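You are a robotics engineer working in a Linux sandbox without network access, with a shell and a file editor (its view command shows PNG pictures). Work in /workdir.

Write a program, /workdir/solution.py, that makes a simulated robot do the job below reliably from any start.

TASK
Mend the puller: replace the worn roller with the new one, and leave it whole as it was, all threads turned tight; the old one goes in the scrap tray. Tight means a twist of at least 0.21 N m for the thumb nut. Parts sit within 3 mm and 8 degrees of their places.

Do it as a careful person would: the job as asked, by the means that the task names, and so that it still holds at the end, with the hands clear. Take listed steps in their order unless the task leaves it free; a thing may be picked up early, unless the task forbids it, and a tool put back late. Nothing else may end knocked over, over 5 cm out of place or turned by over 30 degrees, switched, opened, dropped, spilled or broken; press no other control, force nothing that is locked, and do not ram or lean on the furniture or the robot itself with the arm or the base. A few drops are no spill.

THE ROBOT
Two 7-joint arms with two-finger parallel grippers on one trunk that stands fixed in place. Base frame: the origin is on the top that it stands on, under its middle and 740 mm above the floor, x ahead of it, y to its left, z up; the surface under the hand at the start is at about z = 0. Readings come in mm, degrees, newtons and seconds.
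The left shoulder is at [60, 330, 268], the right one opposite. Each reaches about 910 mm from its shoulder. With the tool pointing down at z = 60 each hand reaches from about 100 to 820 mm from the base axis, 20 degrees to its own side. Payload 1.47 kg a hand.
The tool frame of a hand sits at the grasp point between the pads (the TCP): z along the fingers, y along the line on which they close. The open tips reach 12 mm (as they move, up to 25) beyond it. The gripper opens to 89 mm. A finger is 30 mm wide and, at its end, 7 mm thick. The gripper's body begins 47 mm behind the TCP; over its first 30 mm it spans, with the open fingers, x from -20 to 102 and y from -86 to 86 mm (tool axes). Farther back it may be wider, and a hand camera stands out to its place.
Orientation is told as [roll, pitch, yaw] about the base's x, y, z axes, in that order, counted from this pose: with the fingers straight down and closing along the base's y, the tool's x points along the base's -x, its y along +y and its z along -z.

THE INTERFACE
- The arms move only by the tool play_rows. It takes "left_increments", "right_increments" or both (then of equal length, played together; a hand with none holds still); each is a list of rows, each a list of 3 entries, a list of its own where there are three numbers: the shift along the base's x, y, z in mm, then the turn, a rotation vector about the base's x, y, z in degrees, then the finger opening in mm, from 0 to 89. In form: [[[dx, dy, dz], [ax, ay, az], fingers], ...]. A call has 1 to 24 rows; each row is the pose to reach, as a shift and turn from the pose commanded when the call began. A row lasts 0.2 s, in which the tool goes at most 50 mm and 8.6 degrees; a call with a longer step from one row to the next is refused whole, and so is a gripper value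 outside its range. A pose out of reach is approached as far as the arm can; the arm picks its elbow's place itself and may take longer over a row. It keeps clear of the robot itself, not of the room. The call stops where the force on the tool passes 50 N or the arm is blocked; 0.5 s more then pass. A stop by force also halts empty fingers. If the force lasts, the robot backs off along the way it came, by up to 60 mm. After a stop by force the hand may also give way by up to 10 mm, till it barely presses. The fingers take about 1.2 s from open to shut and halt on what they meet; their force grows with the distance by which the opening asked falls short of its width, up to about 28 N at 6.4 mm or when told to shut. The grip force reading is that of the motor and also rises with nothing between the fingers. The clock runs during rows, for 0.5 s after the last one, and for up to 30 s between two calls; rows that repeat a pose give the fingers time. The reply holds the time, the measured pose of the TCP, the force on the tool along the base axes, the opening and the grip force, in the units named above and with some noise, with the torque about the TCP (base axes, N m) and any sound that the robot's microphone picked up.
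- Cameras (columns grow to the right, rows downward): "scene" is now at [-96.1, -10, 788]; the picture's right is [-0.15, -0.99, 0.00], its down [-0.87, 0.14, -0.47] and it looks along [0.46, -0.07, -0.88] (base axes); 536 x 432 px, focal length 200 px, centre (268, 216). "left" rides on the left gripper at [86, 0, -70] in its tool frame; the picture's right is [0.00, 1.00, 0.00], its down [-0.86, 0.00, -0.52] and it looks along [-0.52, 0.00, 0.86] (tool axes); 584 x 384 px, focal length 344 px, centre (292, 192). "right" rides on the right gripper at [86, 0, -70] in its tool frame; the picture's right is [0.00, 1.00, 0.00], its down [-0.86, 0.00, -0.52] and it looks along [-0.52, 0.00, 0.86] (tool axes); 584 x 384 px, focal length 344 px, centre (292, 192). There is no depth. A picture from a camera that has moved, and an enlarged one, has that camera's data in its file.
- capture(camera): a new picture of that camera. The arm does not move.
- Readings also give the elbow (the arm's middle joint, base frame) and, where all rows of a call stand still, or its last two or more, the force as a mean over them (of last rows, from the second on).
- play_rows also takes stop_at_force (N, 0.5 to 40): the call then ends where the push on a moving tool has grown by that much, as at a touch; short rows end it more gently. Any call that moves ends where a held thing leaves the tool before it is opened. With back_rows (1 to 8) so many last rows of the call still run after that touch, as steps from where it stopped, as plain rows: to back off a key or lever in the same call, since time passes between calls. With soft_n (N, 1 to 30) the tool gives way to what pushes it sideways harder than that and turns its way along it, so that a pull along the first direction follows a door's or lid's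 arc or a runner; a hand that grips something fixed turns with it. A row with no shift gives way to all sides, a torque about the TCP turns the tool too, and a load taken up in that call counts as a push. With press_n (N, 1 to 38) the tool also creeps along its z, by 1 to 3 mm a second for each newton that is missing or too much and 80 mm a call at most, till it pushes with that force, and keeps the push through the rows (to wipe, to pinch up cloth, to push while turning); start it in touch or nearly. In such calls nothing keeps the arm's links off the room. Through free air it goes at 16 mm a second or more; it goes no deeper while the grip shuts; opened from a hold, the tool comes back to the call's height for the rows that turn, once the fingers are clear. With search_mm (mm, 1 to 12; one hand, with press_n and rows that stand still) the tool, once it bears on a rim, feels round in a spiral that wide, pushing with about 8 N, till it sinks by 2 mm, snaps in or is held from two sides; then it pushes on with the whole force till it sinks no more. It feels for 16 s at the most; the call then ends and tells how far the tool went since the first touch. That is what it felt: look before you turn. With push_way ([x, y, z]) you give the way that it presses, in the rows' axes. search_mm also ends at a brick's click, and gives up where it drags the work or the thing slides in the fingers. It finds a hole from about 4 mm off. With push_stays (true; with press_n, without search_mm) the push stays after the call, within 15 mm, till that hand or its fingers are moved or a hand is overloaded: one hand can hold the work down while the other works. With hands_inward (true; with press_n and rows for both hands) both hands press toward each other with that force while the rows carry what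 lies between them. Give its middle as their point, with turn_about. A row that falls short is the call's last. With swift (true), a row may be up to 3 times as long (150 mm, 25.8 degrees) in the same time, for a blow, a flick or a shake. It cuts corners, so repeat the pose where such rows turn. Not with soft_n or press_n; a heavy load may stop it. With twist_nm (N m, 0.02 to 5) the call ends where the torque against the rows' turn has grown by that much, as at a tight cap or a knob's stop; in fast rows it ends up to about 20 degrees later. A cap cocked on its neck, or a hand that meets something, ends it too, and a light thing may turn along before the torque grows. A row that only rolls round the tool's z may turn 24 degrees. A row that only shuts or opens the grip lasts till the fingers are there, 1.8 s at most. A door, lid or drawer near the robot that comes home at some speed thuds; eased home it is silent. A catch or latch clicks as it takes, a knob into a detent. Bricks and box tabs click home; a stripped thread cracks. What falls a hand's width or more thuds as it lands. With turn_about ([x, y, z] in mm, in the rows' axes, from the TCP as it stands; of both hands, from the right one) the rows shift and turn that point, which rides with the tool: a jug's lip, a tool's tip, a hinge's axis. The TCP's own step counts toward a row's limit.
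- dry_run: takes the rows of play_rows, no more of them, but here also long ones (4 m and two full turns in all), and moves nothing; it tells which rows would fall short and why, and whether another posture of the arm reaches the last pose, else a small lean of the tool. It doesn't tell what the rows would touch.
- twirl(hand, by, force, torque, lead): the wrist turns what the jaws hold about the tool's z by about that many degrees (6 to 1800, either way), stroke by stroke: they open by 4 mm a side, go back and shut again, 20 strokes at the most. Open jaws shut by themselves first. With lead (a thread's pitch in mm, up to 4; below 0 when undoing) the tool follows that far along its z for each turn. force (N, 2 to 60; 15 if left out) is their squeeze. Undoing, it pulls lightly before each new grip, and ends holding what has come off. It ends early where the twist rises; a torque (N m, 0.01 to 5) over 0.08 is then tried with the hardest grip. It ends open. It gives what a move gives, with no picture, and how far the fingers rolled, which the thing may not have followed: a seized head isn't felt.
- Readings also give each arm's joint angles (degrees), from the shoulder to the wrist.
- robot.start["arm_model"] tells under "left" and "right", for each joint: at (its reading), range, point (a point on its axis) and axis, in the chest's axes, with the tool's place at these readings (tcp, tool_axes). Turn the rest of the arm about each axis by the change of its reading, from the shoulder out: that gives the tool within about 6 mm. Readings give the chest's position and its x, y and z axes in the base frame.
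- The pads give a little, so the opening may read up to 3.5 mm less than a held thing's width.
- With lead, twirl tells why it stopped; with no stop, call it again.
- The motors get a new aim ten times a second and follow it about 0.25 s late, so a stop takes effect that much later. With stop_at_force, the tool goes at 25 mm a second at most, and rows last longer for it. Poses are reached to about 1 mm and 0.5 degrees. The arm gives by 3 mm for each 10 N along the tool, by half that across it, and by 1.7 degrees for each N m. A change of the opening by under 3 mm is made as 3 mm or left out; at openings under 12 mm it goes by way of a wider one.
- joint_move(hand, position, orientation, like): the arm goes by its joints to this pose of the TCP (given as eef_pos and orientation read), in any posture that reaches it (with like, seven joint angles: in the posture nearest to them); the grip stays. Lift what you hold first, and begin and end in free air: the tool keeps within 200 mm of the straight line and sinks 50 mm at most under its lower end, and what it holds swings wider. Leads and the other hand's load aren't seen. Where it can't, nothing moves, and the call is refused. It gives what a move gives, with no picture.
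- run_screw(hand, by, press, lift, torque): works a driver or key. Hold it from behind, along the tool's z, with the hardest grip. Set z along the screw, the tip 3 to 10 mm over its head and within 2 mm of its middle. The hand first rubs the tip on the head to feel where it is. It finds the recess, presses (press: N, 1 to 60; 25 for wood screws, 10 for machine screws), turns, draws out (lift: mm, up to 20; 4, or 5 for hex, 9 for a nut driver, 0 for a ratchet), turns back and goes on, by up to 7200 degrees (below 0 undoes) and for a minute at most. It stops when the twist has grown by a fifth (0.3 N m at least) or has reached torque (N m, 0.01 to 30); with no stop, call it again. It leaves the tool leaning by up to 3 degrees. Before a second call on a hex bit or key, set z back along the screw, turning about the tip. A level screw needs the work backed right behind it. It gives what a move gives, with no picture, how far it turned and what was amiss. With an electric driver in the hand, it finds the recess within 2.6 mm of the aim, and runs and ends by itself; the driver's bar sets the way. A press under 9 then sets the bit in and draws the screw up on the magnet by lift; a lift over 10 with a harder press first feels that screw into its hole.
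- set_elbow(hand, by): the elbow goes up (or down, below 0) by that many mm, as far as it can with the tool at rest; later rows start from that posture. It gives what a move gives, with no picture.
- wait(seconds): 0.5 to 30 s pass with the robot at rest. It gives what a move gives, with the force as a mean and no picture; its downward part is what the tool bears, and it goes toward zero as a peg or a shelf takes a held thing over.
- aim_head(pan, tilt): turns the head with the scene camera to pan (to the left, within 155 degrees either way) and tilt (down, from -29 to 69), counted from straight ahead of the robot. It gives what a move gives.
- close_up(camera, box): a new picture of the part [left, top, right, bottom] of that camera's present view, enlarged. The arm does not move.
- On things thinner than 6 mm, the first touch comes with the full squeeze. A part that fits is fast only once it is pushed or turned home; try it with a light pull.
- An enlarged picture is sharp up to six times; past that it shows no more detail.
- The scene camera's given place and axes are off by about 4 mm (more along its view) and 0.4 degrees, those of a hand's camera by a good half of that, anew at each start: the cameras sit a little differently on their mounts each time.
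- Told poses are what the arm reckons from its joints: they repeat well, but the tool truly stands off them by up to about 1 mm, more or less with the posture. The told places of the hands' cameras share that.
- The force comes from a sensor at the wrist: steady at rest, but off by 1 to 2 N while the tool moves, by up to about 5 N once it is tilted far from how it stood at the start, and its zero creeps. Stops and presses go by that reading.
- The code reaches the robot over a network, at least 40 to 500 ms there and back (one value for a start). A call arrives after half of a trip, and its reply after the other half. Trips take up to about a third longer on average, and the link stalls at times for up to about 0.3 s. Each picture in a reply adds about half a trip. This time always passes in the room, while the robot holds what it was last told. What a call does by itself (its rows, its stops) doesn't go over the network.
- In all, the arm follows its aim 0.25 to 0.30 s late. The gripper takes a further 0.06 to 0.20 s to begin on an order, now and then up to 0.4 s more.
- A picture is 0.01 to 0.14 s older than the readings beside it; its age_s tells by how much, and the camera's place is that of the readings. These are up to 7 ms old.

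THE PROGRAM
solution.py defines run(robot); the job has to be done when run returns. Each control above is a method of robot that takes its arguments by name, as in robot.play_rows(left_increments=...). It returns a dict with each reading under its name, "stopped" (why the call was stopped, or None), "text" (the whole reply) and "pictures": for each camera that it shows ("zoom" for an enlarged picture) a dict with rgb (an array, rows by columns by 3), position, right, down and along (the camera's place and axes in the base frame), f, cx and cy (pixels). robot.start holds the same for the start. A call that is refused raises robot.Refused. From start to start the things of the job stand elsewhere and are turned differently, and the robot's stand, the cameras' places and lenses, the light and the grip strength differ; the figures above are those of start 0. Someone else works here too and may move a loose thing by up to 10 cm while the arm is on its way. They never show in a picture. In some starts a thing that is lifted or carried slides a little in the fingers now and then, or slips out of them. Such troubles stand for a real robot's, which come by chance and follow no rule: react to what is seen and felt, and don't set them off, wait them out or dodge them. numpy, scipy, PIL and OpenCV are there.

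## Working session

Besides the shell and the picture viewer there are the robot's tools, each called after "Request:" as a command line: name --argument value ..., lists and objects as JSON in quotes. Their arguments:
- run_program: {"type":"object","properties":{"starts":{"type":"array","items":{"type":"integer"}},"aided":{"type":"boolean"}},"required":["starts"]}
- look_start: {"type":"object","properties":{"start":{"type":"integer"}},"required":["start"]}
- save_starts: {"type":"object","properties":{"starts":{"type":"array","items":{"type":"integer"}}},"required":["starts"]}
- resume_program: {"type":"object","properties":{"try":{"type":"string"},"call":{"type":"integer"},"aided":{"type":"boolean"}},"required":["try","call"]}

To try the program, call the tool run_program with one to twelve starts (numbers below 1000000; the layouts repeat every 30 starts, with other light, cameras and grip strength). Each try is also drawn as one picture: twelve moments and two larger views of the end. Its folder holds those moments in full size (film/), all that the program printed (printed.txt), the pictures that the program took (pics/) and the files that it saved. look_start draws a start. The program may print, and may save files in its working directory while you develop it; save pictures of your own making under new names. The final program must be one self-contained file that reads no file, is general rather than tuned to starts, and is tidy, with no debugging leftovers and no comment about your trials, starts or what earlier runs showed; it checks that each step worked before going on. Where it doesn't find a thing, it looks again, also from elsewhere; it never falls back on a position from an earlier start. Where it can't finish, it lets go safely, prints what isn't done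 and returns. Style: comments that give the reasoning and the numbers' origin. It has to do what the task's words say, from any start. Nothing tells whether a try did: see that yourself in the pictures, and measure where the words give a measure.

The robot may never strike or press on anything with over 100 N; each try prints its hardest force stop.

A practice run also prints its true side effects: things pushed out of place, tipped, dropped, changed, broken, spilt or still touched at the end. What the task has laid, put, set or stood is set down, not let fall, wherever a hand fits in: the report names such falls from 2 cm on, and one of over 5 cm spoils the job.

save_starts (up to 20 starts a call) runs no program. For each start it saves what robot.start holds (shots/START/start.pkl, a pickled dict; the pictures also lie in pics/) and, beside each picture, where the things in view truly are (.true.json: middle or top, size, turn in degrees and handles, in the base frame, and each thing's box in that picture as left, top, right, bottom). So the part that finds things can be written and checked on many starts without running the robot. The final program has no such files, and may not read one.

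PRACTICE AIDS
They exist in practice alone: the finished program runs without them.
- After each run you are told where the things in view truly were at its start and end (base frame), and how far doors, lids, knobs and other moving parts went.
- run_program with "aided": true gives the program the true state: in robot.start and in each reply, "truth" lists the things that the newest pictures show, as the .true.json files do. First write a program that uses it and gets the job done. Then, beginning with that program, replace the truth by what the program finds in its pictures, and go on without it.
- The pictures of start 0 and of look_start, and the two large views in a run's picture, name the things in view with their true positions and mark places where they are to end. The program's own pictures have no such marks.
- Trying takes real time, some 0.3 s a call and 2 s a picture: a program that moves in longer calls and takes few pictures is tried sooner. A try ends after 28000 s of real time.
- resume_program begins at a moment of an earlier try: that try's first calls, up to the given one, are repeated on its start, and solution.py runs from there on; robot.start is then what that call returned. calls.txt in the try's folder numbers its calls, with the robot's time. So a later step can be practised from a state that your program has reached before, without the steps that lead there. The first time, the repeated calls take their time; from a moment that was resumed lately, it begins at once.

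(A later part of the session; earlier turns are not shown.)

```bash
cd /workdir && cat dev/harness.py dev/inject.py dev/exp_fk.py dev/lg.sh dev/ev.py; cat /tmp/ed.py; cat /tmp/s.py /tmp/f.py
```

```text
# ======================================================== development harness (not in the final file)
import time as _time, traceback as _tb
np.set_printoptions(precision=2, suppress=True, linewidth=200)
_log = open("log.txt", "w")
_S = {"n": 0, "t": 0.0, "truth": {}, "job": None}
def _L(*a):
    print("%4d %6.1f" % (_S["n"], _S["t"]), *a, file=_log, flush=True)
def _fmt(x):
    if isinstance(x, Pose): return "<%.2f %.2f %.2f y%.1f t%.1f>" % (*x.at, x.yaw, x.tilt)
    if isinstance(x, Arm): return x.side
    if isinstance(x, Part): return x.name
    if isinstance(x, Shape): return {NUT: "NUT", ROLLER: "ROLLER", BRIDGE: "BRIDGE", PULLER: "PULLER", TRAY: "TRAY", FORMS[NUT][2]: "UPSIDE", FORMS[NUT][1]: "EDGE", FORMS[ROLLER][1]: "LYING"}.get(x, type(x).__name__ + x.colour)
    if isinstance(x, (tuple, list)): return "(" + " ".join(map(_fmt, x)) + ")"
    if isinstance(x, float): return "%.2f" % x
    if isinstance(x, View): return "view"
    if isinstance(x, Grip): return "grip" + _fmt((x.form, x.held, float(x.width)))
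    if isinstance(x, Job): return ""
    if callable(x): return "fn"
    if isinstance(x, np.ndarray) and x.size > 6: return "array"
    return str(x)
class _Spy:
    def __init__(s, robot): s._r = robot; s.start = robot.start; s.Refused = robot.Refused
    def __getattr__(s, name):
        f = getattr(s._r, name)
        def call(**k):
            _S["n"] += 1
            try: r = f(**k)
            except s.Refused as e:
                _L("  REFUSED", name, e); raise
            _S["t"] = r.get("t", _S["t"])
            side = k.get("hand") or ("left" if "left_increments" in k else "right" if "right_increments" in k else None)
            opts = {a: b for a, b in k.items() if not a.endswith("increments")}
            if name == "dry_run":
                _L("  dry", side, r["text"][:220].replace("\n", " "))
            elif side and side + "_eef_pos" in r:
                rows = k.get(side + "_increments")
                extra = [l[:150] for l in r["text"].split("\n") if not l.startswith(("t:", "left_", "right_", "chest", "head pan", "left joints", "right joints"))]
                _L("  ", name[:4], side[0], "%d %s %s %g" % (len(rows), np.round(rows[-1][0], 1).tolist(), np.round(rows[-1][1], 1).tolist(), rows[-1][2]) if rows else "", opts or "",
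                   "->", r[side + "_eef_pos"], r[side + "_orientation"], "F", r[side + "_contact_force"], "M", r[side + "_moment"][2],
                   "w", r[side + "_grip_width"], "j137", [round(r[side + "_joint angles"][i]) for i in (0, 2, 6)], extra or "")
            else:
                _L("  ", name, opts, "; ".join("%s %s y%s t%s" % (t["name"], t["centre"], t["yaw"], t["tilt"]) for t in r.get("truth", [])
                   if "centre" in t and _S["truth"].get((t["name"], tuple(t["centre"]))) != (t["yaw"], t["tilt"])))
                for t in r.get("truth", []):
                    if "centre" in t: _S["truth"][t["name"], tuple(t["centre"])] = (t["yaw"], t["tilt"])
            return r
        return call
def _wrap(owner, name, enter=False):
    f = getattr(owner, name) if owner else globals()[name]
    def g(*a, **k):
        if enter: _L(">>", name, _fmt(a))
        try: r = f(*a, **k)
        except Exception as e:
            _L("!!", name, type(e).__name__, _fmt(e.args)); raise
        if name == "fit": _L("   fit", _fmt(a[1]), _fmt(r[0]), "q%.2f" % r[2], r[1] if len(a) > 4 else "")
        elif name == "go": _L("   land", a[0].pose.at - a[-1].at)
        elif r is not None: _L("<<", name, _fmt(a), "=", _fmt(r))
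        return r
    if owner: setattr(owner, name, g)
    else: globals()[name] = g
for _n in ("fit", "find_leaflet", "recognise", "carve"): _wrap(None, _n)
for _n in ("go", "sink"): _wrap(Arm, _n)
for _n, _f in list(vars(Job).items()):
    if callable(_f) and _n not in ("__init__", "steps", "along", "on_leaflet", "could_be", "pillars", "use", "regrip", "way", "above", "travel", "free_places", "empty_hands", "attempt", "is_final", "others", "sightings", "visit", "overview"):
        _wrap(Job, _n, _n not in ("look", "look_close", "in_hand", "height_on_pins", "in_tray"))
_run = run
def run(robot):
    try: _run(_Spy(robot))
    except Exception:
        _L(_tb.format_exc()); print(_tb.format_exc()[-600:])
    print("t=%.0f calls=%d" % (_S["t"], _S["n"]))


# ======================================================== dev only: lets loads fall, to test recovery
_play = Arm.play
_I = {"rng": None, "left": 4}
def _inject(self, steps, **o):
    if _I["rng"] is None: _I["rng"] = np.random.default_rng(int(abs(self.robot.start["left_eef_pos"][0] * 1000 + self.robot.start["pictures"]["scene"]["rgb"].sum())))
    if self.load and not o and len(steps) >= 5 and np.linalg.norm(steps[-1][:2]) > 30 and _I["left"] and _I["rng"].random() < 0.4:
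        _I["left"] -= 1
        k = int(_I["rng"].integers(3, len(steps) + 1)); rows = self.rows(steps[:k])
        for row in rows[self.side + "_increments"][-3:]: row[2] = float(min(self.load.width + 12, 89))
        self.reply = self.robot.play_rows(**rows); self.aim = self.aim.nudged(steps[k - 1])
        part, self.load = self.load.part, None
        _L("!! INJECT", part.name, _fmt(self.aim)); self.play([np.zeros(6)])
        raise Dropped(part)
    return _play(self, steps, **o)
Arm.play = _inject

def _run(robot):
    r = robot.start
    _L({k: v for k, v in r.items() if k.startswith("right")})
    v = View(robot.capture(camera="scene")["pictures"]["scene"])
    enlarge(robot, "scene", v, Pose.level(230, -150, 100), 220)
    arm = Arm.__new__(Arm); arm.robot, arm.side, arm.sign, arm.reply = robot, "left", 1, r
    arm.shoulder = np.array([60, 330, 268.]); arm.aim = arm.pose; arm.opening = 89; arm.load = None; arm.mount = np.zeros(6)
    arm.go(Pose(np.array([330, 230, 200.]), spin(-100) * pitch(-45)))
    v = arm.view()
#!/bin/bash
# lg.sh RUN FROM TO [width]
awk -v a=$2 -v b=$3 '$1>=a && $1<=b' /workdir/runs/$1/log.txt | sed -e 's/, / /g' -e 's/\.0\([] ]\)/\1/g' -e "s/'stop_at_force': 4/SF/" -e 's/the force on the tool changed[^]]*/TOUCH/' -e 's/  */ /g' | cut -c1-${4:-200}
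import sys,re
# ev.py RUN [FROM TO]: the main events, one short line each
run=sys.argv[1]; a,b=(int(sys.argv[2]),int(sys.argv[3])) if sys.argv[2:] else (0,1e9); last=None; out=[]
for l in open(f'/workdir/runs/{run}/log.txt'):
    if not re.match(r' *\d+ ',l): print(l.rstrip()); continue
    n=int(l.split()[0]); t=' '.join(l.split()[2:])
    if not a<=n<=b: continue
    if t.startswith('!!'):
        k=(n,' '.join(t.split()[2:]))
        if k!=last: out.append('%d %s'%(n,t))
        last=k
    elif t.startswith('<< approach'): out.append('%d G%s'%(n,t.split('=')[-1]))
    elif t.startswith(('<< look','<< take')) and 'False' in t: out.append('%d no-%s'%(n,t.split()[1]))
    elif t.startswith(('>> search','>> put_down','>> examine','<< pick','>> lift_off','>> lower','>> tighten')): out.append('%d %s'%(n,t.split()[1]))
    elif t.startswith(('<< examine',)): out.append('%d %s %s'%(n,t.split()[1],t.split('=')[-1]))
    elif t.startswith(('capture','close_up','aim_head')) and n>40:
        for m in re.finditer(r'([a-z]+ [a-z]+) \[([-\d., ]+)\] y([-\d.]+) t([\d.]+)',t):
            if m.group(1).split()[-1] in('nut','roller','bridge','tray','leaflet') and 'knurled' not in m.group(1): out.append('%d {%s %s y%d t%d}'%(n,m.group(1).replace('thumb ','').replace('bearing ','').replace(' roller',''),m.group(2).replace('.0','').replace(',',''),float(m.group(3)),float(m.group(4))))
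    elif re.search(r'(stopped|blocked)',t) and 'play' in t and 'left the tool' not in t and 'stop_at_force' not in t and 'twist_nm' not in t: out.append('%d STOP'%n)
print(' | '.join(out))
def sub(path, old, new, count=1):
    path='/workdir/src/'+path if '/' not in path else path
    s=open(path).read(); assert old in s, (path, old); open(path,'w').write(s.replace(old,new,count))
def between(path, a, b, new):
    path='/workdir/src/'+path if '/' not in path else path
    s=open(path).read(); i=s.index(a); j=s.index(b,i+1); open(path,'w').write(s[:i]+new+s[j:])
import sys; exec(open('/workdir/dev/v.py').read())
run=sys.argv[1]; calls=[int(a) for a in sys.argv[3:]]
ims=[]
for n,f,last,ls in shots(run):
    if n in calls:
        im=cv2.imread(f); im=cv2.resize(im,(584,384)); cv2.putText(im,str(n),(3,16),0,0.6,(0,0,255),2); ims.append(im)
c=int(sys.argv[2])
while len(ims)%c: ims.append(0*ims[0])
cv2.imwrite('/tmp/m.png',np.vstack([np.hstack(ims[i:i+c]) for i in range(0,len(ims),c)]))
import sys,glob,os,cv2,numpy as np
# montage by call number for runs without a log: f.py RUN COLS call...
run=sys.argv[1]; calls=[int(a) for a in sys.argv[3:]]
files=[f for f in sorted(glob.glob('/workdir/runs/'+run+'/pics/*.png'),key=lambda f:int(os.path.basename(f).split('_')[0])) if not os.path.basename(f).startswith('000_')]
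ns=[int(l.split()[0]) for l in open('/workdir/runs/'+run+'/calls.txt') if l.split()[-1] in('capture','close_up')]
ims=[]
for n,f in zip(ns,files):
    if n in calls:
        im=cv2.resize(cv2.imread(f),(438,288)); cv2.putText(im,str(n),(3,16),0,0.6,(0,0,255),2); ims.append(im)
c=int(sys.argv[2])
while len(ims)%c: ims.append(0*ims[0])
cv2.imwrite('/tmp/m.png',np.vstack([np.hstack(ims[i:i+c]) for i in range(0,len(ims),c)]))
```

```bash
cd /workdir && grep -n -i -E "stop|force" runs/025_start13/log.txt | grep -v "stop_at_force': 4" | head -40; tail -5 runs/025_start13/printed.txt; ls runs/025_start13
```

```text
384: 196  382.5    play r 7 [-0.0, 0.0, 122.0] [0.0, 0.0, -0.0] 0  -> [380.8, 118.4, 161.9] [0.0, 0.0, -132.7] F [0.7, 0.4, -0.5] M 0.0 w 14.5 j137 [12, 50, 23] ['stopped in row 7 (right hand): the held thing left the tool; the commanded pose is now the measured one']
686: 295  543.1    play r 19 [-0.0, -0.0, -44.9] [0.0, 0.0, 0.0] 0 {'stop_at_force': 11.0} -> [330.0, -16.6, 86.0] [0.0, 0.0, -89.9] F [0.3, -0.1, -1.3] M 0.01 w 43.3 j137 [-70, 119, -48] 
688: 296  546.4    play r 13 [-0.0, -0.0, -13.0] [0.0, 0.0, 0.0] 0 {'stop_at_force': 11.0} -> [330.1, -16.8, 75.3] [-0.1, 0.0, -90.0] F [-2.5, -3.1, 6.5] M 0.01 w 43.3 j137 [-71, 121, -51] 
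982: 429  724.2    play r 1 [0.0, 0.0, 0.0] [0.0, 0.0, 0.0] 50  -> [255.6, -29.6, 50.3] [-0.2, -0.1, -85.2] F [0.5, 0.4, -0.6] M 0.0 w 50.0 j137 [-31, 93, -74] ['stops so far: 1, the hardest at 90 N']
986: 431  726.8    play r 4 [-0.2, -0.0, 129.7] [-0.0, -0.0, -0.0] 50  -> [255.2, -29.5, 180.6] [0.0, 0.0, -85.2] F [0.6, 0.4, -0.4] M 0.0 w 50.0 j137 [-12, 62, -70] ['stops so far: 1, the hardest at 90 N']
992: 433  728.2    play r 2 [-0.0, -0.0, 59.8] [0.0, 0.0, 0.0] 50  -> [255.5, -30.2, 239.4] [-0.1, -0.1, -85.2] F [0.5, 0.3, -0.9] M 0.0 w 50.0 j137 [-11, 54, -69] ['stops so far: 1, the hardest at 90 N']
993: 434  733.3    play r 22 [38.6, -75.7, 0.2] [0.0, -0.0, -157.8] 50  -> [293.9, -105.9, 239.6] [-0.3, 0.1, 116.9] F [0.7, 0.2, -0.7] M 0.01 w 50.0 j137 [-41, 54, 56] ['stops so far: 1, the hardest at 90 N']
998: 438  738.0    play r 17 [8.0, 147.2, 0.1] [-0.1, 0.0, 120.0] 50  -> [302.1, 42.1, 239.8] [-0.2, -0.4, -123.2] F [0.7, 0.3, -0.7] M 0.01 w 50.0 j137 [-37, 75, -33] ['stops so far: 1, the hardest at 90 N']
1003: 442  742.7    play r 17 [-131.3, -66.8, 0.1] [0.2, 0.0, 120.0] 50  -> [170.7, -25.3, 239.9] [0.1, -0.1, -2.8] F [0.4, 0.4, -0.5] M 0.0 w 50.0 j137 [15, 44, -135] ['stops so far: 1, the hardest at 90 N']
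1021: 450  748.3    play r 12 [76.6, 90.3, -60.0] [-22.7, -23.5, -80.0] 50  -> [247.2, 65.5, 179.4] [0.0, -30.2, -85.3] F [0.9, 0.0, -1.4] M -0.1 w 50.0 j137 [-50, 100, -54] ['stops so far: 1, the hardest at 90 N']
1031: 453  755.1    play r 1 [-0.0, -0.1, 0.1] [0.1, 0.0, 0.1] 50  -> [252.7, 4.5, 74.8] [-0.1, -30.0, -85.2] F [1.3, 0.3, -1.2] M -0.12 w 50.0 j137 [-47, 106, -55] ['stops so far: 1, the hardest at 90 N']
1035: 455  760.1    play r 1 [0.0, 0.0, 0.0] [0.0, 0.0, 0.0] 0  -> [254.5, -20.2, 31.5] [0.0, -30.1, -85.2] F [1.2, 0.2, -1.3] M -0.13 w 30.0 j137 [-48, 111, -56] ['stops so far: 1, the hardest at 90 N']
1040: 457  763.4    play r 7 [0.0, -0.0, 122.0] [-0.0, -0.0, -0.0] 0  -> [254.3, -20.2, 153.2] [0.0, -30.0, -85.2] F [1.3, 0.4, -2.6] M -0.13 w 30.0 j137 [-38, 93, -55] ['stops so far: 1, the hardest at 90 N']
1041: 458  764.9    play r 4 [-71.1, -11.0, -0.0] [-0.0, -0.0, -27.4] 0  -> [183.7, -31.6, 153.1] [-0.1, -29.8, -112.1] F [0.8, 1.1, -3.3] M -0.06 w 30.0 j137 [-32, 87, -34] ['stops so far: 1, the hardest at 90 N']
1046: 460  774.2    play r 1 [0.0, 0.0, 0.0] [0.0, 0.0, 0.0] 50  -> [183.7, -31.7, 31.5] [-0.1, -30.0, -112.6] F [1.1, 1.1, -2.1] M -0.08 w 50.4 j137 [-44, 108, -34] ['stops so far: 1, the hardest at 90 N']
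1047: 461  775.9    play r 5 [0.0, 0.0, 148.4] [0.0, 0.0, 0.0] 50  -> [184.1, -31.7, 179.8] [-0.1, -29.8, -112.6] F [0.8, 1.3, -2.2] M -0.05 w 50.4 j137 [-29, 84, -30] ['stops so far: 1, the hardest at 90 N']
1052: 463  778.0    play r 5 [-3.6, -8.6, 0.0] [27.7, -11.6, -0.0] 50  -> [180.2, -40.3, 180.2] [0.0, 0.1, -112.4] F [0.8, 0.6, -0.8] M 0.0 w 50.4 j137 [2, 57, -38] ['stops so far: 1, the hardest at 90 N']
1061: 466  779.7    play r 1 [0.4, 0.1, -0.1] [-0.0, 0.0, 0.1] 50  -> [180.3, -40.1, 180.2] [0.0, 0.1, -112.4] F [0.8, 0.5, -0.8] M 0.0 w 50.4 j137 [2, 57, -38] ['stops so far: 1, the hardest at 90 N']
1065: 467  780.7    play r 1 [0.0, 0.0, 0.0] [0.0, 0.0, 0.0] 50  -> [180.3, -40.1, 180.2] [0.0, 0.1, -112.4] F [0.9, 0.5, -0.8] M 0.01 w 50.4 j137 [2, 57, -38] ['stops so far: 1, the hardest at 90 N']
1072: 470  786.8    play r 1 [0.1, -0.0, 0.0] [-0.0, 0.0, 0.0] 50  -> [180.1, -39.9, 76.8] [0.0, 0.1, -112.4] F [0.8, 0.4, -0.8] M 0.01 w 50.4 j137 [-4, 77, -42] ['stops so far: 1, the hardest at 90 N']
1076: 472  791.8    play r 1 [0.0, 0.0, 0.0] [0.0, 0.0, 0.0] 0  -> [180.2, -40.1, 27.2] [-0.1, 0.1, -112.4] F [1.0, 0.3, -0.8] M -0.01 w 30.0 j137 [-14, 92, -46] ['stops so far: 1, the hardest at 90 N']
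1080: 473  793.9    play r 7 [0.0, -0.0, 122.0] [0.0, -0.0, -0.0] 0  -> [180.5, -40.2, 149.2] [0.0, 0.0, -112.4] F [0.8, 0.4, -2.1] M 0.0 w 30.0 j137 [2, 61, -39] ['stops so far: 1, the hardest at 90 N']
1081: 474  795.8    play r 6 [94.7, 4.3, -0.0] [-0.0, 0.0, 15.0] 42  -> [275.3, -35.4, 148.7] [0.0, -0.2, -97.4] F [0.8, 0.1, -0.7] M -0.01 w 42.4 j137 [-16, 67, -58] ['heard: thud', 'stops so far: 1, the hardest at 90 N']
1083: 475  797.5    play r 1 [0.0, 0.0, 0.0] [0.0, 0.0, 0.0] 0  -> [275.1, -35.5, 148.6] [0.1, -0.2, -97.4] F [0.8, 0.5, -0.8] M 0.01 w 0.0 j137 [-16, 67, -58] ['stops so far: 1, the hardest at 90 N']
1087: 476  799.4    play r 1 [0.0, 0.0, 0.0] [0.0, 0.0, 0.0] 64  -> [275.2, -35.5, 148.5] [0.1, -0.2, -97.4] F [0.7, 0.4, -0.7] M 0.01 w 63.6 j137 [-16, 67, -58] ['stops so far: 1, the hardest at 90 N']
1088: 477  800.3    play r 1 [0.0, 0.0, 31.0] [0.0, 0.0, 0.0] 64  -> [275.2, -36.0, 180.0] [0.2, -0.1, -97.4] F [0.9, 0.3, -0.6] M 0.0 w 63.6 j137 [-14, 62, -59] ['stops so far: 1, the hardest at 90 N']
1090: 478  801.4    play r 2 [55.5, -3.9, 0.0] [-0.0, 0.0, 7.5] 64  -> [331.2, -39.5, 180.0] [0.0, 0.0, -89.7] F [0.9, 0.2, -0.2] M 0.0 w 63.6 j137 [-25, 66, -67] ['stops so far: 1, the hardest at 90 N']
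1101: 480  803.6    play r 5 [0.0, 0.0, 150.0] [0.0, 0.0, 0.0] 64  -> [330.5, -39.4, 330.3] [0.3, 0.1, -89.7] F [0.7, 0.4, -0.8] M 0.01 w 63.6 j137 [-22, 53, -66] ['stops so far: 1, the hardest at 90 N']
1103: 482  809.2    play r 24 [-45.9, -504.3, -0.0] [-0.0, 0.0, -124.0] 64  -> [284.2, -543.9, 329.8] [-0.1, 0.2, 146.3] F [0.7, 0.4, -1.1] M -0.01 w 63.6 j137 [-68, 18, -21] ['stops so far: 1, the hardest at 90 N']
1104: 483  811.3    play r 7 [-74.4, -199.5, 0.0] [0.0, 0.0, -36.2] 64  -> [209.7, -744.0, 329.7] [-0.1, -0.1, 110.1] F [0.9, 0.1, -0.7] M 0.01 w 63.6 j137 [-83, 12, -2] ['stops so far: 1, the hardest at 90 N']
1106: 484  812.5    join r  {'hand': 'right', 'position': [210.48886306329425, -743.4647531457997, 329.99999999999994], 'orientation': [0, 0, 109.99999999999999], 'like': [-70, 0, 0, 100, 0, 80, 0]} -> [210.2, -743.3, 329.8] [0.0, -0.1, 110.2] F [0.6, 0.5, -0.7] M 0.0 w 63.6 j137 [-75, 4, -1] ['stops so far: 1, the hardest at 90 N']
1113: 489  819.7    play r 24 [129.1, 522.9, -71.8] [-0.1, -0.0, 6.1] 64  -> [339.4, -220.3, 258.5] [0.1, 0.1, 115.9] F [0.8, 0.1, -1.1] M 0.01 w 63.6 j137 [-38, 43, 52] ['stops so far: 1, the hardest at 90 N']
1114: 490  821.6    play r 6 [-53.6, 110.6, -18.0] [-0.0, -0.0, 1.5] 64  -> [286.0, -109.9, 240.1] [0.1, 0.3, 117.2] F [0.9, 0.1, -0.7] M 0.0 w 63.6 j137 [-28, 52, 66] ['stops so far: 1, the hardest at 90 N']
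1119: 494  826.4    play r 17 [5.6, 147.1, -0.0] [0.0, 0.1, 120.2] 64  -> [292.0, 37.6, 240.7] [-0.1, -0.3, -122.0] F [0.6, 0.1, -0.8] M 0.01 w 63.6 j137 [-20, 69, -19] ['stops so far: 1, the hardest at 90 N']
1124: 498  830.9    play r 16 [-130.4, -68.7, -0.2] [0.1, 0.0, 119.9] 64  -> [161.0, -32.1, 239.5] [0.1, 0.3, -2.3] F [0.6, 0.1, -1.1] M 0.0 w 63.6 j137 [30, 34, -127] ['stops so far: 1, the hardest at 90 N']
1142: 502  836.1    play r 15 [82.4, -5.7, -59.8] [-0.1, -0.0, -108.9] 64  -> [244.0, -37.4, 180.3] [-0.2, 0.0, -111.5] F [0.7, 0.2, -0.9] M 0.01 w 63.6 j137 [-4, 56, -40] ['stops so far: 1, the hardest at 90 N']
1151: 505  837.8    play r 1 [-0.1, 0.1, -0.1] [-0.0, -0.1, 0.1] 64  -> [243.8, -37.2, 180.4] [-0.2, 0.0, -111.3] F [0.7, 0.2, -1.0] M 0.0 w 63.6 j137 [-4, 56, -40] ['stops so far: 1, the hardest at 90 N']
1155: 506  839.1    play r 1 [0.0, 0.0, 0.0] [0.0, 0.0, 0.0] 50  -> [243.8, -37.2, 180.4] [-0.2, 0.0, -110.9] F [0.7, 0.2, -0.9] M 0.0 w 49.6 j137 [-4, 56, -40] ['stops so far: 1, the hardest at 90 N']
1162: 509  845.2    play r 1 [-0.1, -0.1, 0.0] [-0.0, -0.1, 0.0] 50  -> [243.4, -36.7, 77.1] [-0.2, 0.0, -110.9] F [0.6, 0.2, -0.7] M 0.01 w 49.6 j137 [-15, 77, -40] ['stops so far: 1, the hardest at 90 N']
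1165: 511  848.9    play r 1 [-0.2, -0.1, 0.0] [0.0, 0.0, 0.0] 50  -> [243.1, -37.2, 35.6] [0.7, 0.0, -111.0] F [-1.8, -0.8, 4.9] M -0.09 w 50.0 j137 [-32, 96, -38] ['stops so far: 1, the hardest at 90 N']
The puller is mended.
t=1486 calls=858
calls.txt
film
film.png
log.txt
pics
printed.txt
solution.py
```

```bash
cd /workdir && sed -n 940,990p runs/025_start13/log.txt | cut -c1-420 | grep -v " fit "
```

```text
 407  694.5   dry right every row is in reach
 408  695.8    play r 2 [0.0, -0.0, 60.0] [-0.0, 0.0, 0.0] 50  -> [250.7, 14.2, 239.9] [0.1, -14.9, -84.8] F [0.8, 0.1, -0.8] M -0.05 w 50.0 j137 [-24, 76, -54] 
 409  700.9    play r 22 [43.3, -119.6, 0.0] [6.0, -20.1, -157.0] 50  -> [294.2, -105.3, 239.7] [-0.3, 0.2, 116.6] F [0.4, 0.4, -0.4] M 0.01 w 50.0 j137 [-40, 55, 58] 
 409  700.9    land [-0.01  0.07 -0.3 ]
 410  700.9    capture {'camera': 'right'} 
 411  700.9    close_up {'camera': 'right', 'box': [109, 23, 509, 286]} 
 412  700.9   dry right every row is in reach
 413  705.6    play r 17 [7.9, 147.0, 0.1] [-0.1, 0.1, 120.1] 50  -> [302.4, 41.8, 240.4] [-0.1, -0.2, -123.0] F [0.5, 0.3, -0.7] M 0.0 w 50.0 j137 [-36, 75, -32] 
 413  705.6    land [0.27 0.16 0.4 ]
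 414  705.6    capture {'camera': 'right'} 
 415  705.6    close_up {'camera': 'right', 'box': [72, 5, 506, 290]} 
 416  705.6   dry right every row is in reach
 417  710.1    play r 16 [-131.4, -66.7, -0.1] [0.1, 0.0, 120.0] 50  -> [170.6, -24.5, 240.0] [0.0, -0.2, -3.0] F [0.8, 0.8, -0.6] M 0.01 w 50.0 j137 [17, 43, -133] 
 417  710.1    land [-0.26  0.5   0.  ]
 418  710.1    capture {'camera': 'right'} 
 419  710.1    close_up {'camera': 'right', 'box': [107, 47, 450, 272]} 
 419  710.1 << views_round ( <255.73 -29.58 10.00 y95.0 t0.0>) = (view view view)
 419  710.1 << recognise (view (BRIDGE) <255.73 -29.58 10.00 y95.0 t0.0> 90 fn) = (BRIDGE <255.39 -29.57 10.00 y95.1 t0.0>)
 419  710.1 << recognise (view (BRIDGE) <255.73 -29.58 10.00 y95.0 t0.0> 90 fn) = (BRIDGE <256.00 -29.48 10.00 y95.0 t0.0>)
 419  710.1 << recognise (view (BRIDGE) <255.73 -29.58 10.00 y95.0 t0.0> 90 fn) = (BRIDGE <255.72 -29.25 10.00 y95.0 t0.0>)
 419  710.1 << examine ( bridge <255.73 -29.58 10.00 y95.0 t0.0> ()) = (BRIDGE <255.70 -29.52 10.00 y95.1 t0.0>)
 419  710.1 >> approach ( bridge ((right 180 0) (right 180 15) (right 180 -15)))
 420  710.1   dry right right hand would fall short: row 13, 14 (row 13: the arm would meet the robot's body; short by 6.0 mm and 15.0 degrees; another posture of the arm reaches the last pose)
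 421  710.1   dry right right hand would fall short: row 13, 14, 15, 16, 17, 18, 19, 20, 21, 22 (row 13: the arm would meet the robot's body; short by 11.0 mm and 258.0 degrees; another posture of the arm reaches the last pose)
 422  710.1   dry right right hand would fall short: row 13, 14, 15, 16, 17, 18, 19, 20 (row 13: the arm would meet the robot's body; short by 2.0 mm and 38.0 degrees; another posture of the arm reaches the last pose)
 423  710.1   dry right every row is in reach
 424  715.2    play r 11 [84.9, -4.7, -60.0] [0.0, 0.0, -81.9] 50  -> [256.1, -29.5, 179.6] [-0.2, -0.1, -84.8] F [0.6, 0.4, -0.7] M 0.01 w 50.0 j137 [-13, 62, -71] 
 424  715.2    land [ 0.4   0.02 -0.4 ]
 424  715.2 << approach ( bridge ((right 180 0) (right 180 15) (right 180 -15))) = (right 180 0)
 424  715.2 >> take ( bridge right 180 0 True)
 425  720.0    play r 3 [-0.0, -0.0, -102.9] [0.0, 0.0, 0.0] 50 {'stop_at_force': 4.0} -> [255.8, -29.6, 76.8] [-0.2, -0.1, -85.2] F [0.7, 0.5, -0.6] M 0.01 w 50.0 j137 [-24, 84, -73] 
 425  720.0 << sink (right <255.70 -29.52 77.00 y-84.9 t0.0>) = -0.20
 426  720.0    capture {'camera': 'right'} 
 426  720.0 << recognise (view (BRIDGE) <255.70 -29.52 10.00 y95.1 t0.0> 10 fn) = (BRIDGE <255.69 -29.60 10.00 y95.0 t0.0>)
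 426  720.0 << look_close ( right bridge) = True
 427  721.3    play r 1 [-0.1, -0.1, 0.0] [0.0, -0.1, -0.1] 50  -> [255.9, -29.6, 77.0] [-0.2, -0.1, -85.2] F [0.7, 0.5, -0.5] M 0.01 w 50.0 j137 [-24, 84, -73] 
 427  721.3    land [ 0.21 -0.    0.  ]
 428  723.3    play r 6 [-0.0, -0.0, -50.0] [0.0, 0.0, 0.0] 50 {'stop_at_force': 4.0} -> [255.6, -29.8, 50.1] [-0.1, -0.1, -85.2] F [0.3, 0.2, -0.8] M 0.01 w 50.0 j137 [-31, 93, -74] ['stops so far: 1, the hardest at 90 N', 'stopped in row 1 (right hand): the force on the tool passed its limit at 90 N (the readings are from after the stop); the commanded pose is now the me']
 429  724.2    play r 1 [0.0, 0.0, 0.0] [0.0, 0.0, 0.0] 50  -> [255.6, -29.6, 50.3] [-0.2, -0.1, -85.2] F [0.5, 0.4, -0.6] M 0.0 w 50.0 j137 [-31, 93, -74] ['stops so far: 1, the hardest at 90 N']
 430  725.2    play r 6 [-0.0, -0.0, -23.1] [0.0, 0.0, 0.0] 50 {'stop_at_force': 4.0} -> [256.1, -29.4, 50.3] [0.1, 0.0, -85.3] F [-0.1, -0.3, 1.0] M -0.03 w 50.0 j137 [-31, 93, -74] ['stops so far: 1, the hardest at 90 N', "stopped in row 1 (right hand): the force on the tool changed by as much as was asked; the commanded pose now lies on the row's line, as far along as t"]
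 430  725.2 << sink (right <255.69 -29.60 27.00 y-85.0 t0.0> 5) = 23.30
 430  725.2 << take ( bridge right 180 0 True) = False
 431  726.8    play r 4 [-0.2, -0.0, 129.7] [-0.0, -0.0, -0.0] 50  -> [255.2, -29.5, 180.6] [0.0, 0.0, -85.2] F [0.6, 0.4, -0.4] M 0.0 w 50.0 j137 [-12, 62, -70] ['stops so far: 1, the hardest at 90 N']
 431  726.8    land [-0.67 -0.08  0.6 ]
 431  726.8 >> search ( bridge)
 431  726.8 >> examine ( bridge <255.69 -29.60 10.00 y95.0 t0.0> ())
 431  726.8 >> views_round ( <255.69 -29.60 10.00 y95.0 t0.0>)
```

```bash
cd /workdir && python dev/ev.py 025_start13 290 480 | fold -w 220; echo; dev/lg.sh 025_start13 350 406 260 | grep -E "play|sink|INJECT|take|approach" | cut -c1-330
```

```text
290 {new 331 -17 135 y30 t0} | 291 lower | 293 lower | 300 {new 330 -17 52 y30 t0} | 302 G (right 0 0) | 305 G (right 0 0) | 311 no-take | 311 pick | 313 !! INJECT bridge <330.62 -39.78 149.00 y-89.8 t0.0> | 314 !! go Dr
opped (bridge) | 318 {bridge 255 -30 5 y-85 t0} | 318 search | 326 examine | 339 examine  (BRIDGE <255.70 -29.51 10.00 y95.0 t0.0>) | 342 G (right 180 0) | 346 G (right 180 0) | 355 no-take | 356 search | 356 examine | 3
60 {new 330 -17 52 y29 t0} | 369 examine  (BRIDGE <255.56 -29.47 10.00 y95.0 t0.0>) | 374 G (right 180 15) | 380 no-take | 381 search | 381 examine | 394 examine  (BRIDGE <255.55 -29.42 10.00 y95.0 t0.0>) | 399 G (right 
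180 -15) | 405 no-take | 406 search | 406 examine | 419 examine  (BRIDGE <255.70 -29.52 10.00 y95.1 t0.0>) | 424 G (right 180 0) | 430 no-take | 431 search | 431 examine | 444 examine  (BRIDGE <255.67 -29.74 10.00 y95.0 
t0.0>) | 450 G (right 180 -30) | 455 pick | 455 put_down | 463 G (right 0 0) | 464 {bridge 180 -40 5 y-113 t0} | 466 G (right 0 0) | 472 no-take | 472 pick | 474 !! INJECT bridge <275.17 -35.87 149.02 y-97.4 t0.0> | 475 
!! go Dropped (bridge) | 479 {bridge 243 -37 5 y-111 t0} | 479 search

 350 621.7 play r 1 [0 0.1 0] [0 -0.1 -0.1] 50 -> [256 -29.8 77.2] [0 -0.1 -85] F [0.3 0.5 -0.6] M -0.01 w 50 j137 [-13 72 -56] 
 351 623.8 play r 7 [-0 -0 -50.1] [0 0 0] 50 {SF.0} -> [257.3 -27.7 47.5] [2.9 0.3 -86.1] F [-2.6 -1.3 4.9] M -0.07 w 49.6 j137 [-30 91 -48] ["stopped in row 2 (right hand): TOUCH]
 352 624.7 play r 1 [-0.4 -0.2 0] [0 0 0] 50 -> [256.4 -28.7 47.7] [2.1 0.1 -85.8] F [-0.5 -0.4 2.2] M -0.04 w 50 j137 [-31 91 -48] 
 353 625.7 play r 6 [-0 -0 -20.5] [0 0 0] 50 {SF.0} -> [257.9 -26.9 46.5] [4.1 0.6 -86.6] F [-2.3 -1.6 3.9] M -0.09 w 49.6 j137 [-30 92 -47] ["stopped in row 1 (right hand): TOUCH]
 354 626.6 play r 1 [-0.3 -0.2 0] [0 0 0] 50 -> [257.8 -27 46.8] [3.8 0.5 -86.5] F [-1.1 -0.6 1.6] M -0.03 w 49.6 j137 [-30 92 -47] 
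 355 627.6 play r 6 [-0 -0 -19.5] [0 0 0] 50 {SF.0} -> [258.1 -26.6 46.7] [4.1 0.6 -86.5] F [-2.4 -0.7 3] M -0.03 w 49.6 j137 [-30 92 -46] ["stopped in row 1 (right hand): TOUCH]
 355 627.6 << sink (right <255.65 -29.35 27.00 y-85 t0.0> 5) = 19.70
 355 627.6 << take ( bridge right 180 0 False) = False
 356 629.2 play r 4 [-9.5 -2 133.3] [-0 0 -0] 50 -> [247.9 -29.8 180.2] [3.7 0.4 -86.6] F [0.4 0.5 0.2] M 0 w 50 j137 [4 52 -58] 
 358 630.5 play r 2 [0 -0 59.9] [0 0 -0] 50 -> [247.8 -29.4 240.5] [3.7 0.4 -86.6] F [0.7 0.4 -0.1] M 0 w 50 j137 [5 46 -57] 
 359 635.3 play r 21 [45.9 -76 -0.2] [5.1 2.1 -156.4] 50 -> [294.5 -105.2 239.3] [-0.3 -0.1 117] F [0.7 0.6 -0.6] M 0 w 50 j137 [-32 54 64] 
 363 639.9 play r 16 [7.7 147 0.2] [-0.1 -0 120] 50 -> [302.1 41.3 240] [0 -0.1 -122.9] F [0.5 0.1 -0.4] M 0 w 50 j137 [-27 74 -22] 
 367 644.4 play r 16 [-131.3 -66.5 0] [0 0 120] 50 -> [170.4 -25.5 239.5] [0 -0.2 -2.9] F [0.3 0.4 -0.4] M 0 w 50 j137 [25 37 -128] 
 369 644.4 >> approach ( bridge ((right 180 0)))
 374 649.8 play r 12 [88.8 -48.5 -59.8] [11.4 11.8 -81.5] 50 -> [259.3 -74.4 179.9] [-0.3 15.1 -85.2] F [0.6 0.7 0.4] M 0.04 w 50 j137 [7 37 -80] 
 374 649.8 << approach ( bridge ((right 180 0))) = (right 180 15)
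 374 649.8 >> take ( bridge right 180 15 False)
 375 654.6 play r 3 [-2.4 27.1 -101.7] [0 0 0] 50 {SF.0} -> [257.2 -46.5 78.9] [-0.3 15.1 -85.1] F [0.3 0.8 0] M 0.03 w 50 j137 [5 52 -84] 
 375 654.6 << sink (right <257.04 -46.38 78.33 y-85 t15.0>) = 0.59
 377 655.9 play r 1 [0.3 0.4 0.1] [-0 -0.1 0.1] 50 -> [257.1 -46.4 77.9] [-0.3 15.1 -85.1] F [0.4 0.8 0.1] M 0.03 w 50 j137 [5 52 -84] 
 378 658.1 play r 6 [-1.1 12.9 -48.2] [0 0 0] 50 {SF.0} -> [256.5 -38.3 51] [-0.1 15 -85] F [-0.2 1.5 0.6] M 0.05 w 50 j137 [3 55 -83] ["stopped in row 1 (right hand): TOUCH]
 379 659 play r 1 [-0 0.2 0] [0 0 0] 50 -> [256.6 -38.3 51.1] [-0.2 15.1 -85] F [-0.7 1.3 0.5] M 0.05 w 49.6 j137 [3 55 -83] 
 380 660.1 play r 6 [-0.5 5.5 -20.7] [0 0 0] 50 {SF.0} -> [257 -38.1 51.1] [0 15.1 -85] F [0.1 1.3 0.5] M 0.05 w 50 j137 [3 55 -83] ["stopped in row 1 (right hand): TOUCH]
 380 660.1 << sink (right <256.19 -33.35 30.03 y-85 t15.0> 5) = 21.60
 380 660.1 << take ( bridge right 180 15 False) = False
 381 661.6 play r 4 [3 -34.6 128.9] [0 -0 -0] 50 -> [258.9 -74.1 180.3] [0 15.2 -85] F [0.3 0.8 0.1] M 0.03 w 50 j137 [7 37 -81] 
 383 663.1 play r 2 [0 0 59.9] [-0 -0 -0] 50 -> [259.7 -73.5 239.9] [-0.1 15.1 -85.1] F [0.5 1.1 -0.1] M 0.02 w 50 j137 [7 31 -77] 
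 384 668.2 play r 22 [34.6 -31.9 0] [-5.9 20.4 -156.8] 50 -> [294.4 -104.8 239.8] [0.1 0.1 117] F [0.5 0.5 -0.4] M 0 w 50 j137 [-36 55 60] 
 388 672.7 play r 16 [7.9 146.9 0.1] [0 0 120] 50 -> [301.6 41.8 239.8] [0 -0.3 -122.9] F [0.8 0.5 -0.2] M 0 w 50 j137 [-32 75 -27] 
 392 677.1 play r 16 [-131.1 -66.6 0.1] [0.1 0 119.9] 50 -> [170.9 -24.7 239.9] [0.2 0 -3.1] F [0.5 0.8 -0.5] M 0 w 50 j137 [22 40 -130] 
 394 677.1 >> approach ( bridge ((right 180 0) (right 180 15)))
 399 682.5 play r 12 [80.7 39.4 -60] [-11.4 -11.7 -81.4] 50 -> [252 14.5 180.1] [-0.5 -15.1 -84.8] F [0.5 0.3 -0.6] M -0.03 w 50 j137 [-29 84 -55] 
 399 682.5 << approach ( bridge ((right 180 0) (right 180 15))) = (right 180 -15)
 399 682.5 >> take ( bridge right 180 -15 True)
 400 687.4 play r 3 [2.4 -27.1 -101.7] [0 0 0] 50 {SF.0} -> [253.8 -12.6 78.4] [-0.5 -15 -84.7] F [0.8 0.4 -0.9] M -0.04 w 50 j137 [-37 98 -58] 
 400 687.4 << sink (right <254.07 -12.52 78.33 y-85 t15.0>) = 0.06
 402 688.7 play r 1 [0.1 -0.1 -0] [0 -0.1 -0] 50 -> [253.7 -12.4 78.6] [0.1 -15 -84.8] F [0.7 0.2 -0.9] M -0.03 w 50 j137 [-36 97 -58] 
 403 691 play r 7 [1.1 -12.9 -48.4] [0 0 0] 50 {SF.0} -> [255.1 -20.9 48.2] [0.4 -15 -85] F [-1.4 -0.9 1.2] M -0.07 w 49.6 j137 [-40 103 -60] ["stopped in row 2 (right hand): TOUCH]
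 404 691.9 play r 1 [-0.2 -0.1 0] [0 0 0] 50 -> [254.4 -20.9 48.5] [0.1 -15 -84.9] F [0.6 0.2 -1.1] M -0.02 w 50 j137 [-40 103 -60] 
 405 693 play r 6 [0.4 -4.8 -18.1] [0 0 0] 50 {SF.0} -> [254.7 -20.6 48.4] [0.2 -15 -84.9] F [0.2 0 -0.1] M -0.05 w 50 j137 [-40 103 -60] ["stopped in row 1 (right hand): TOUCH]
 405 693 << sink (right <255.38 -25.57 30.03 y-85 t15.0> 5) = 19.04
 405 693 << take ( bridge right 180 -15 True) = False
 406 694.5 play r 4 [-3.6 35.1 131.6] [-0 -0 0] 50 -> [250.9 13.7 180.1] [0.1 -14.9 -84.9] F [0.7 0.1 -0.7] M -0.04 w 50 j137 [-28 83 -54] 
```

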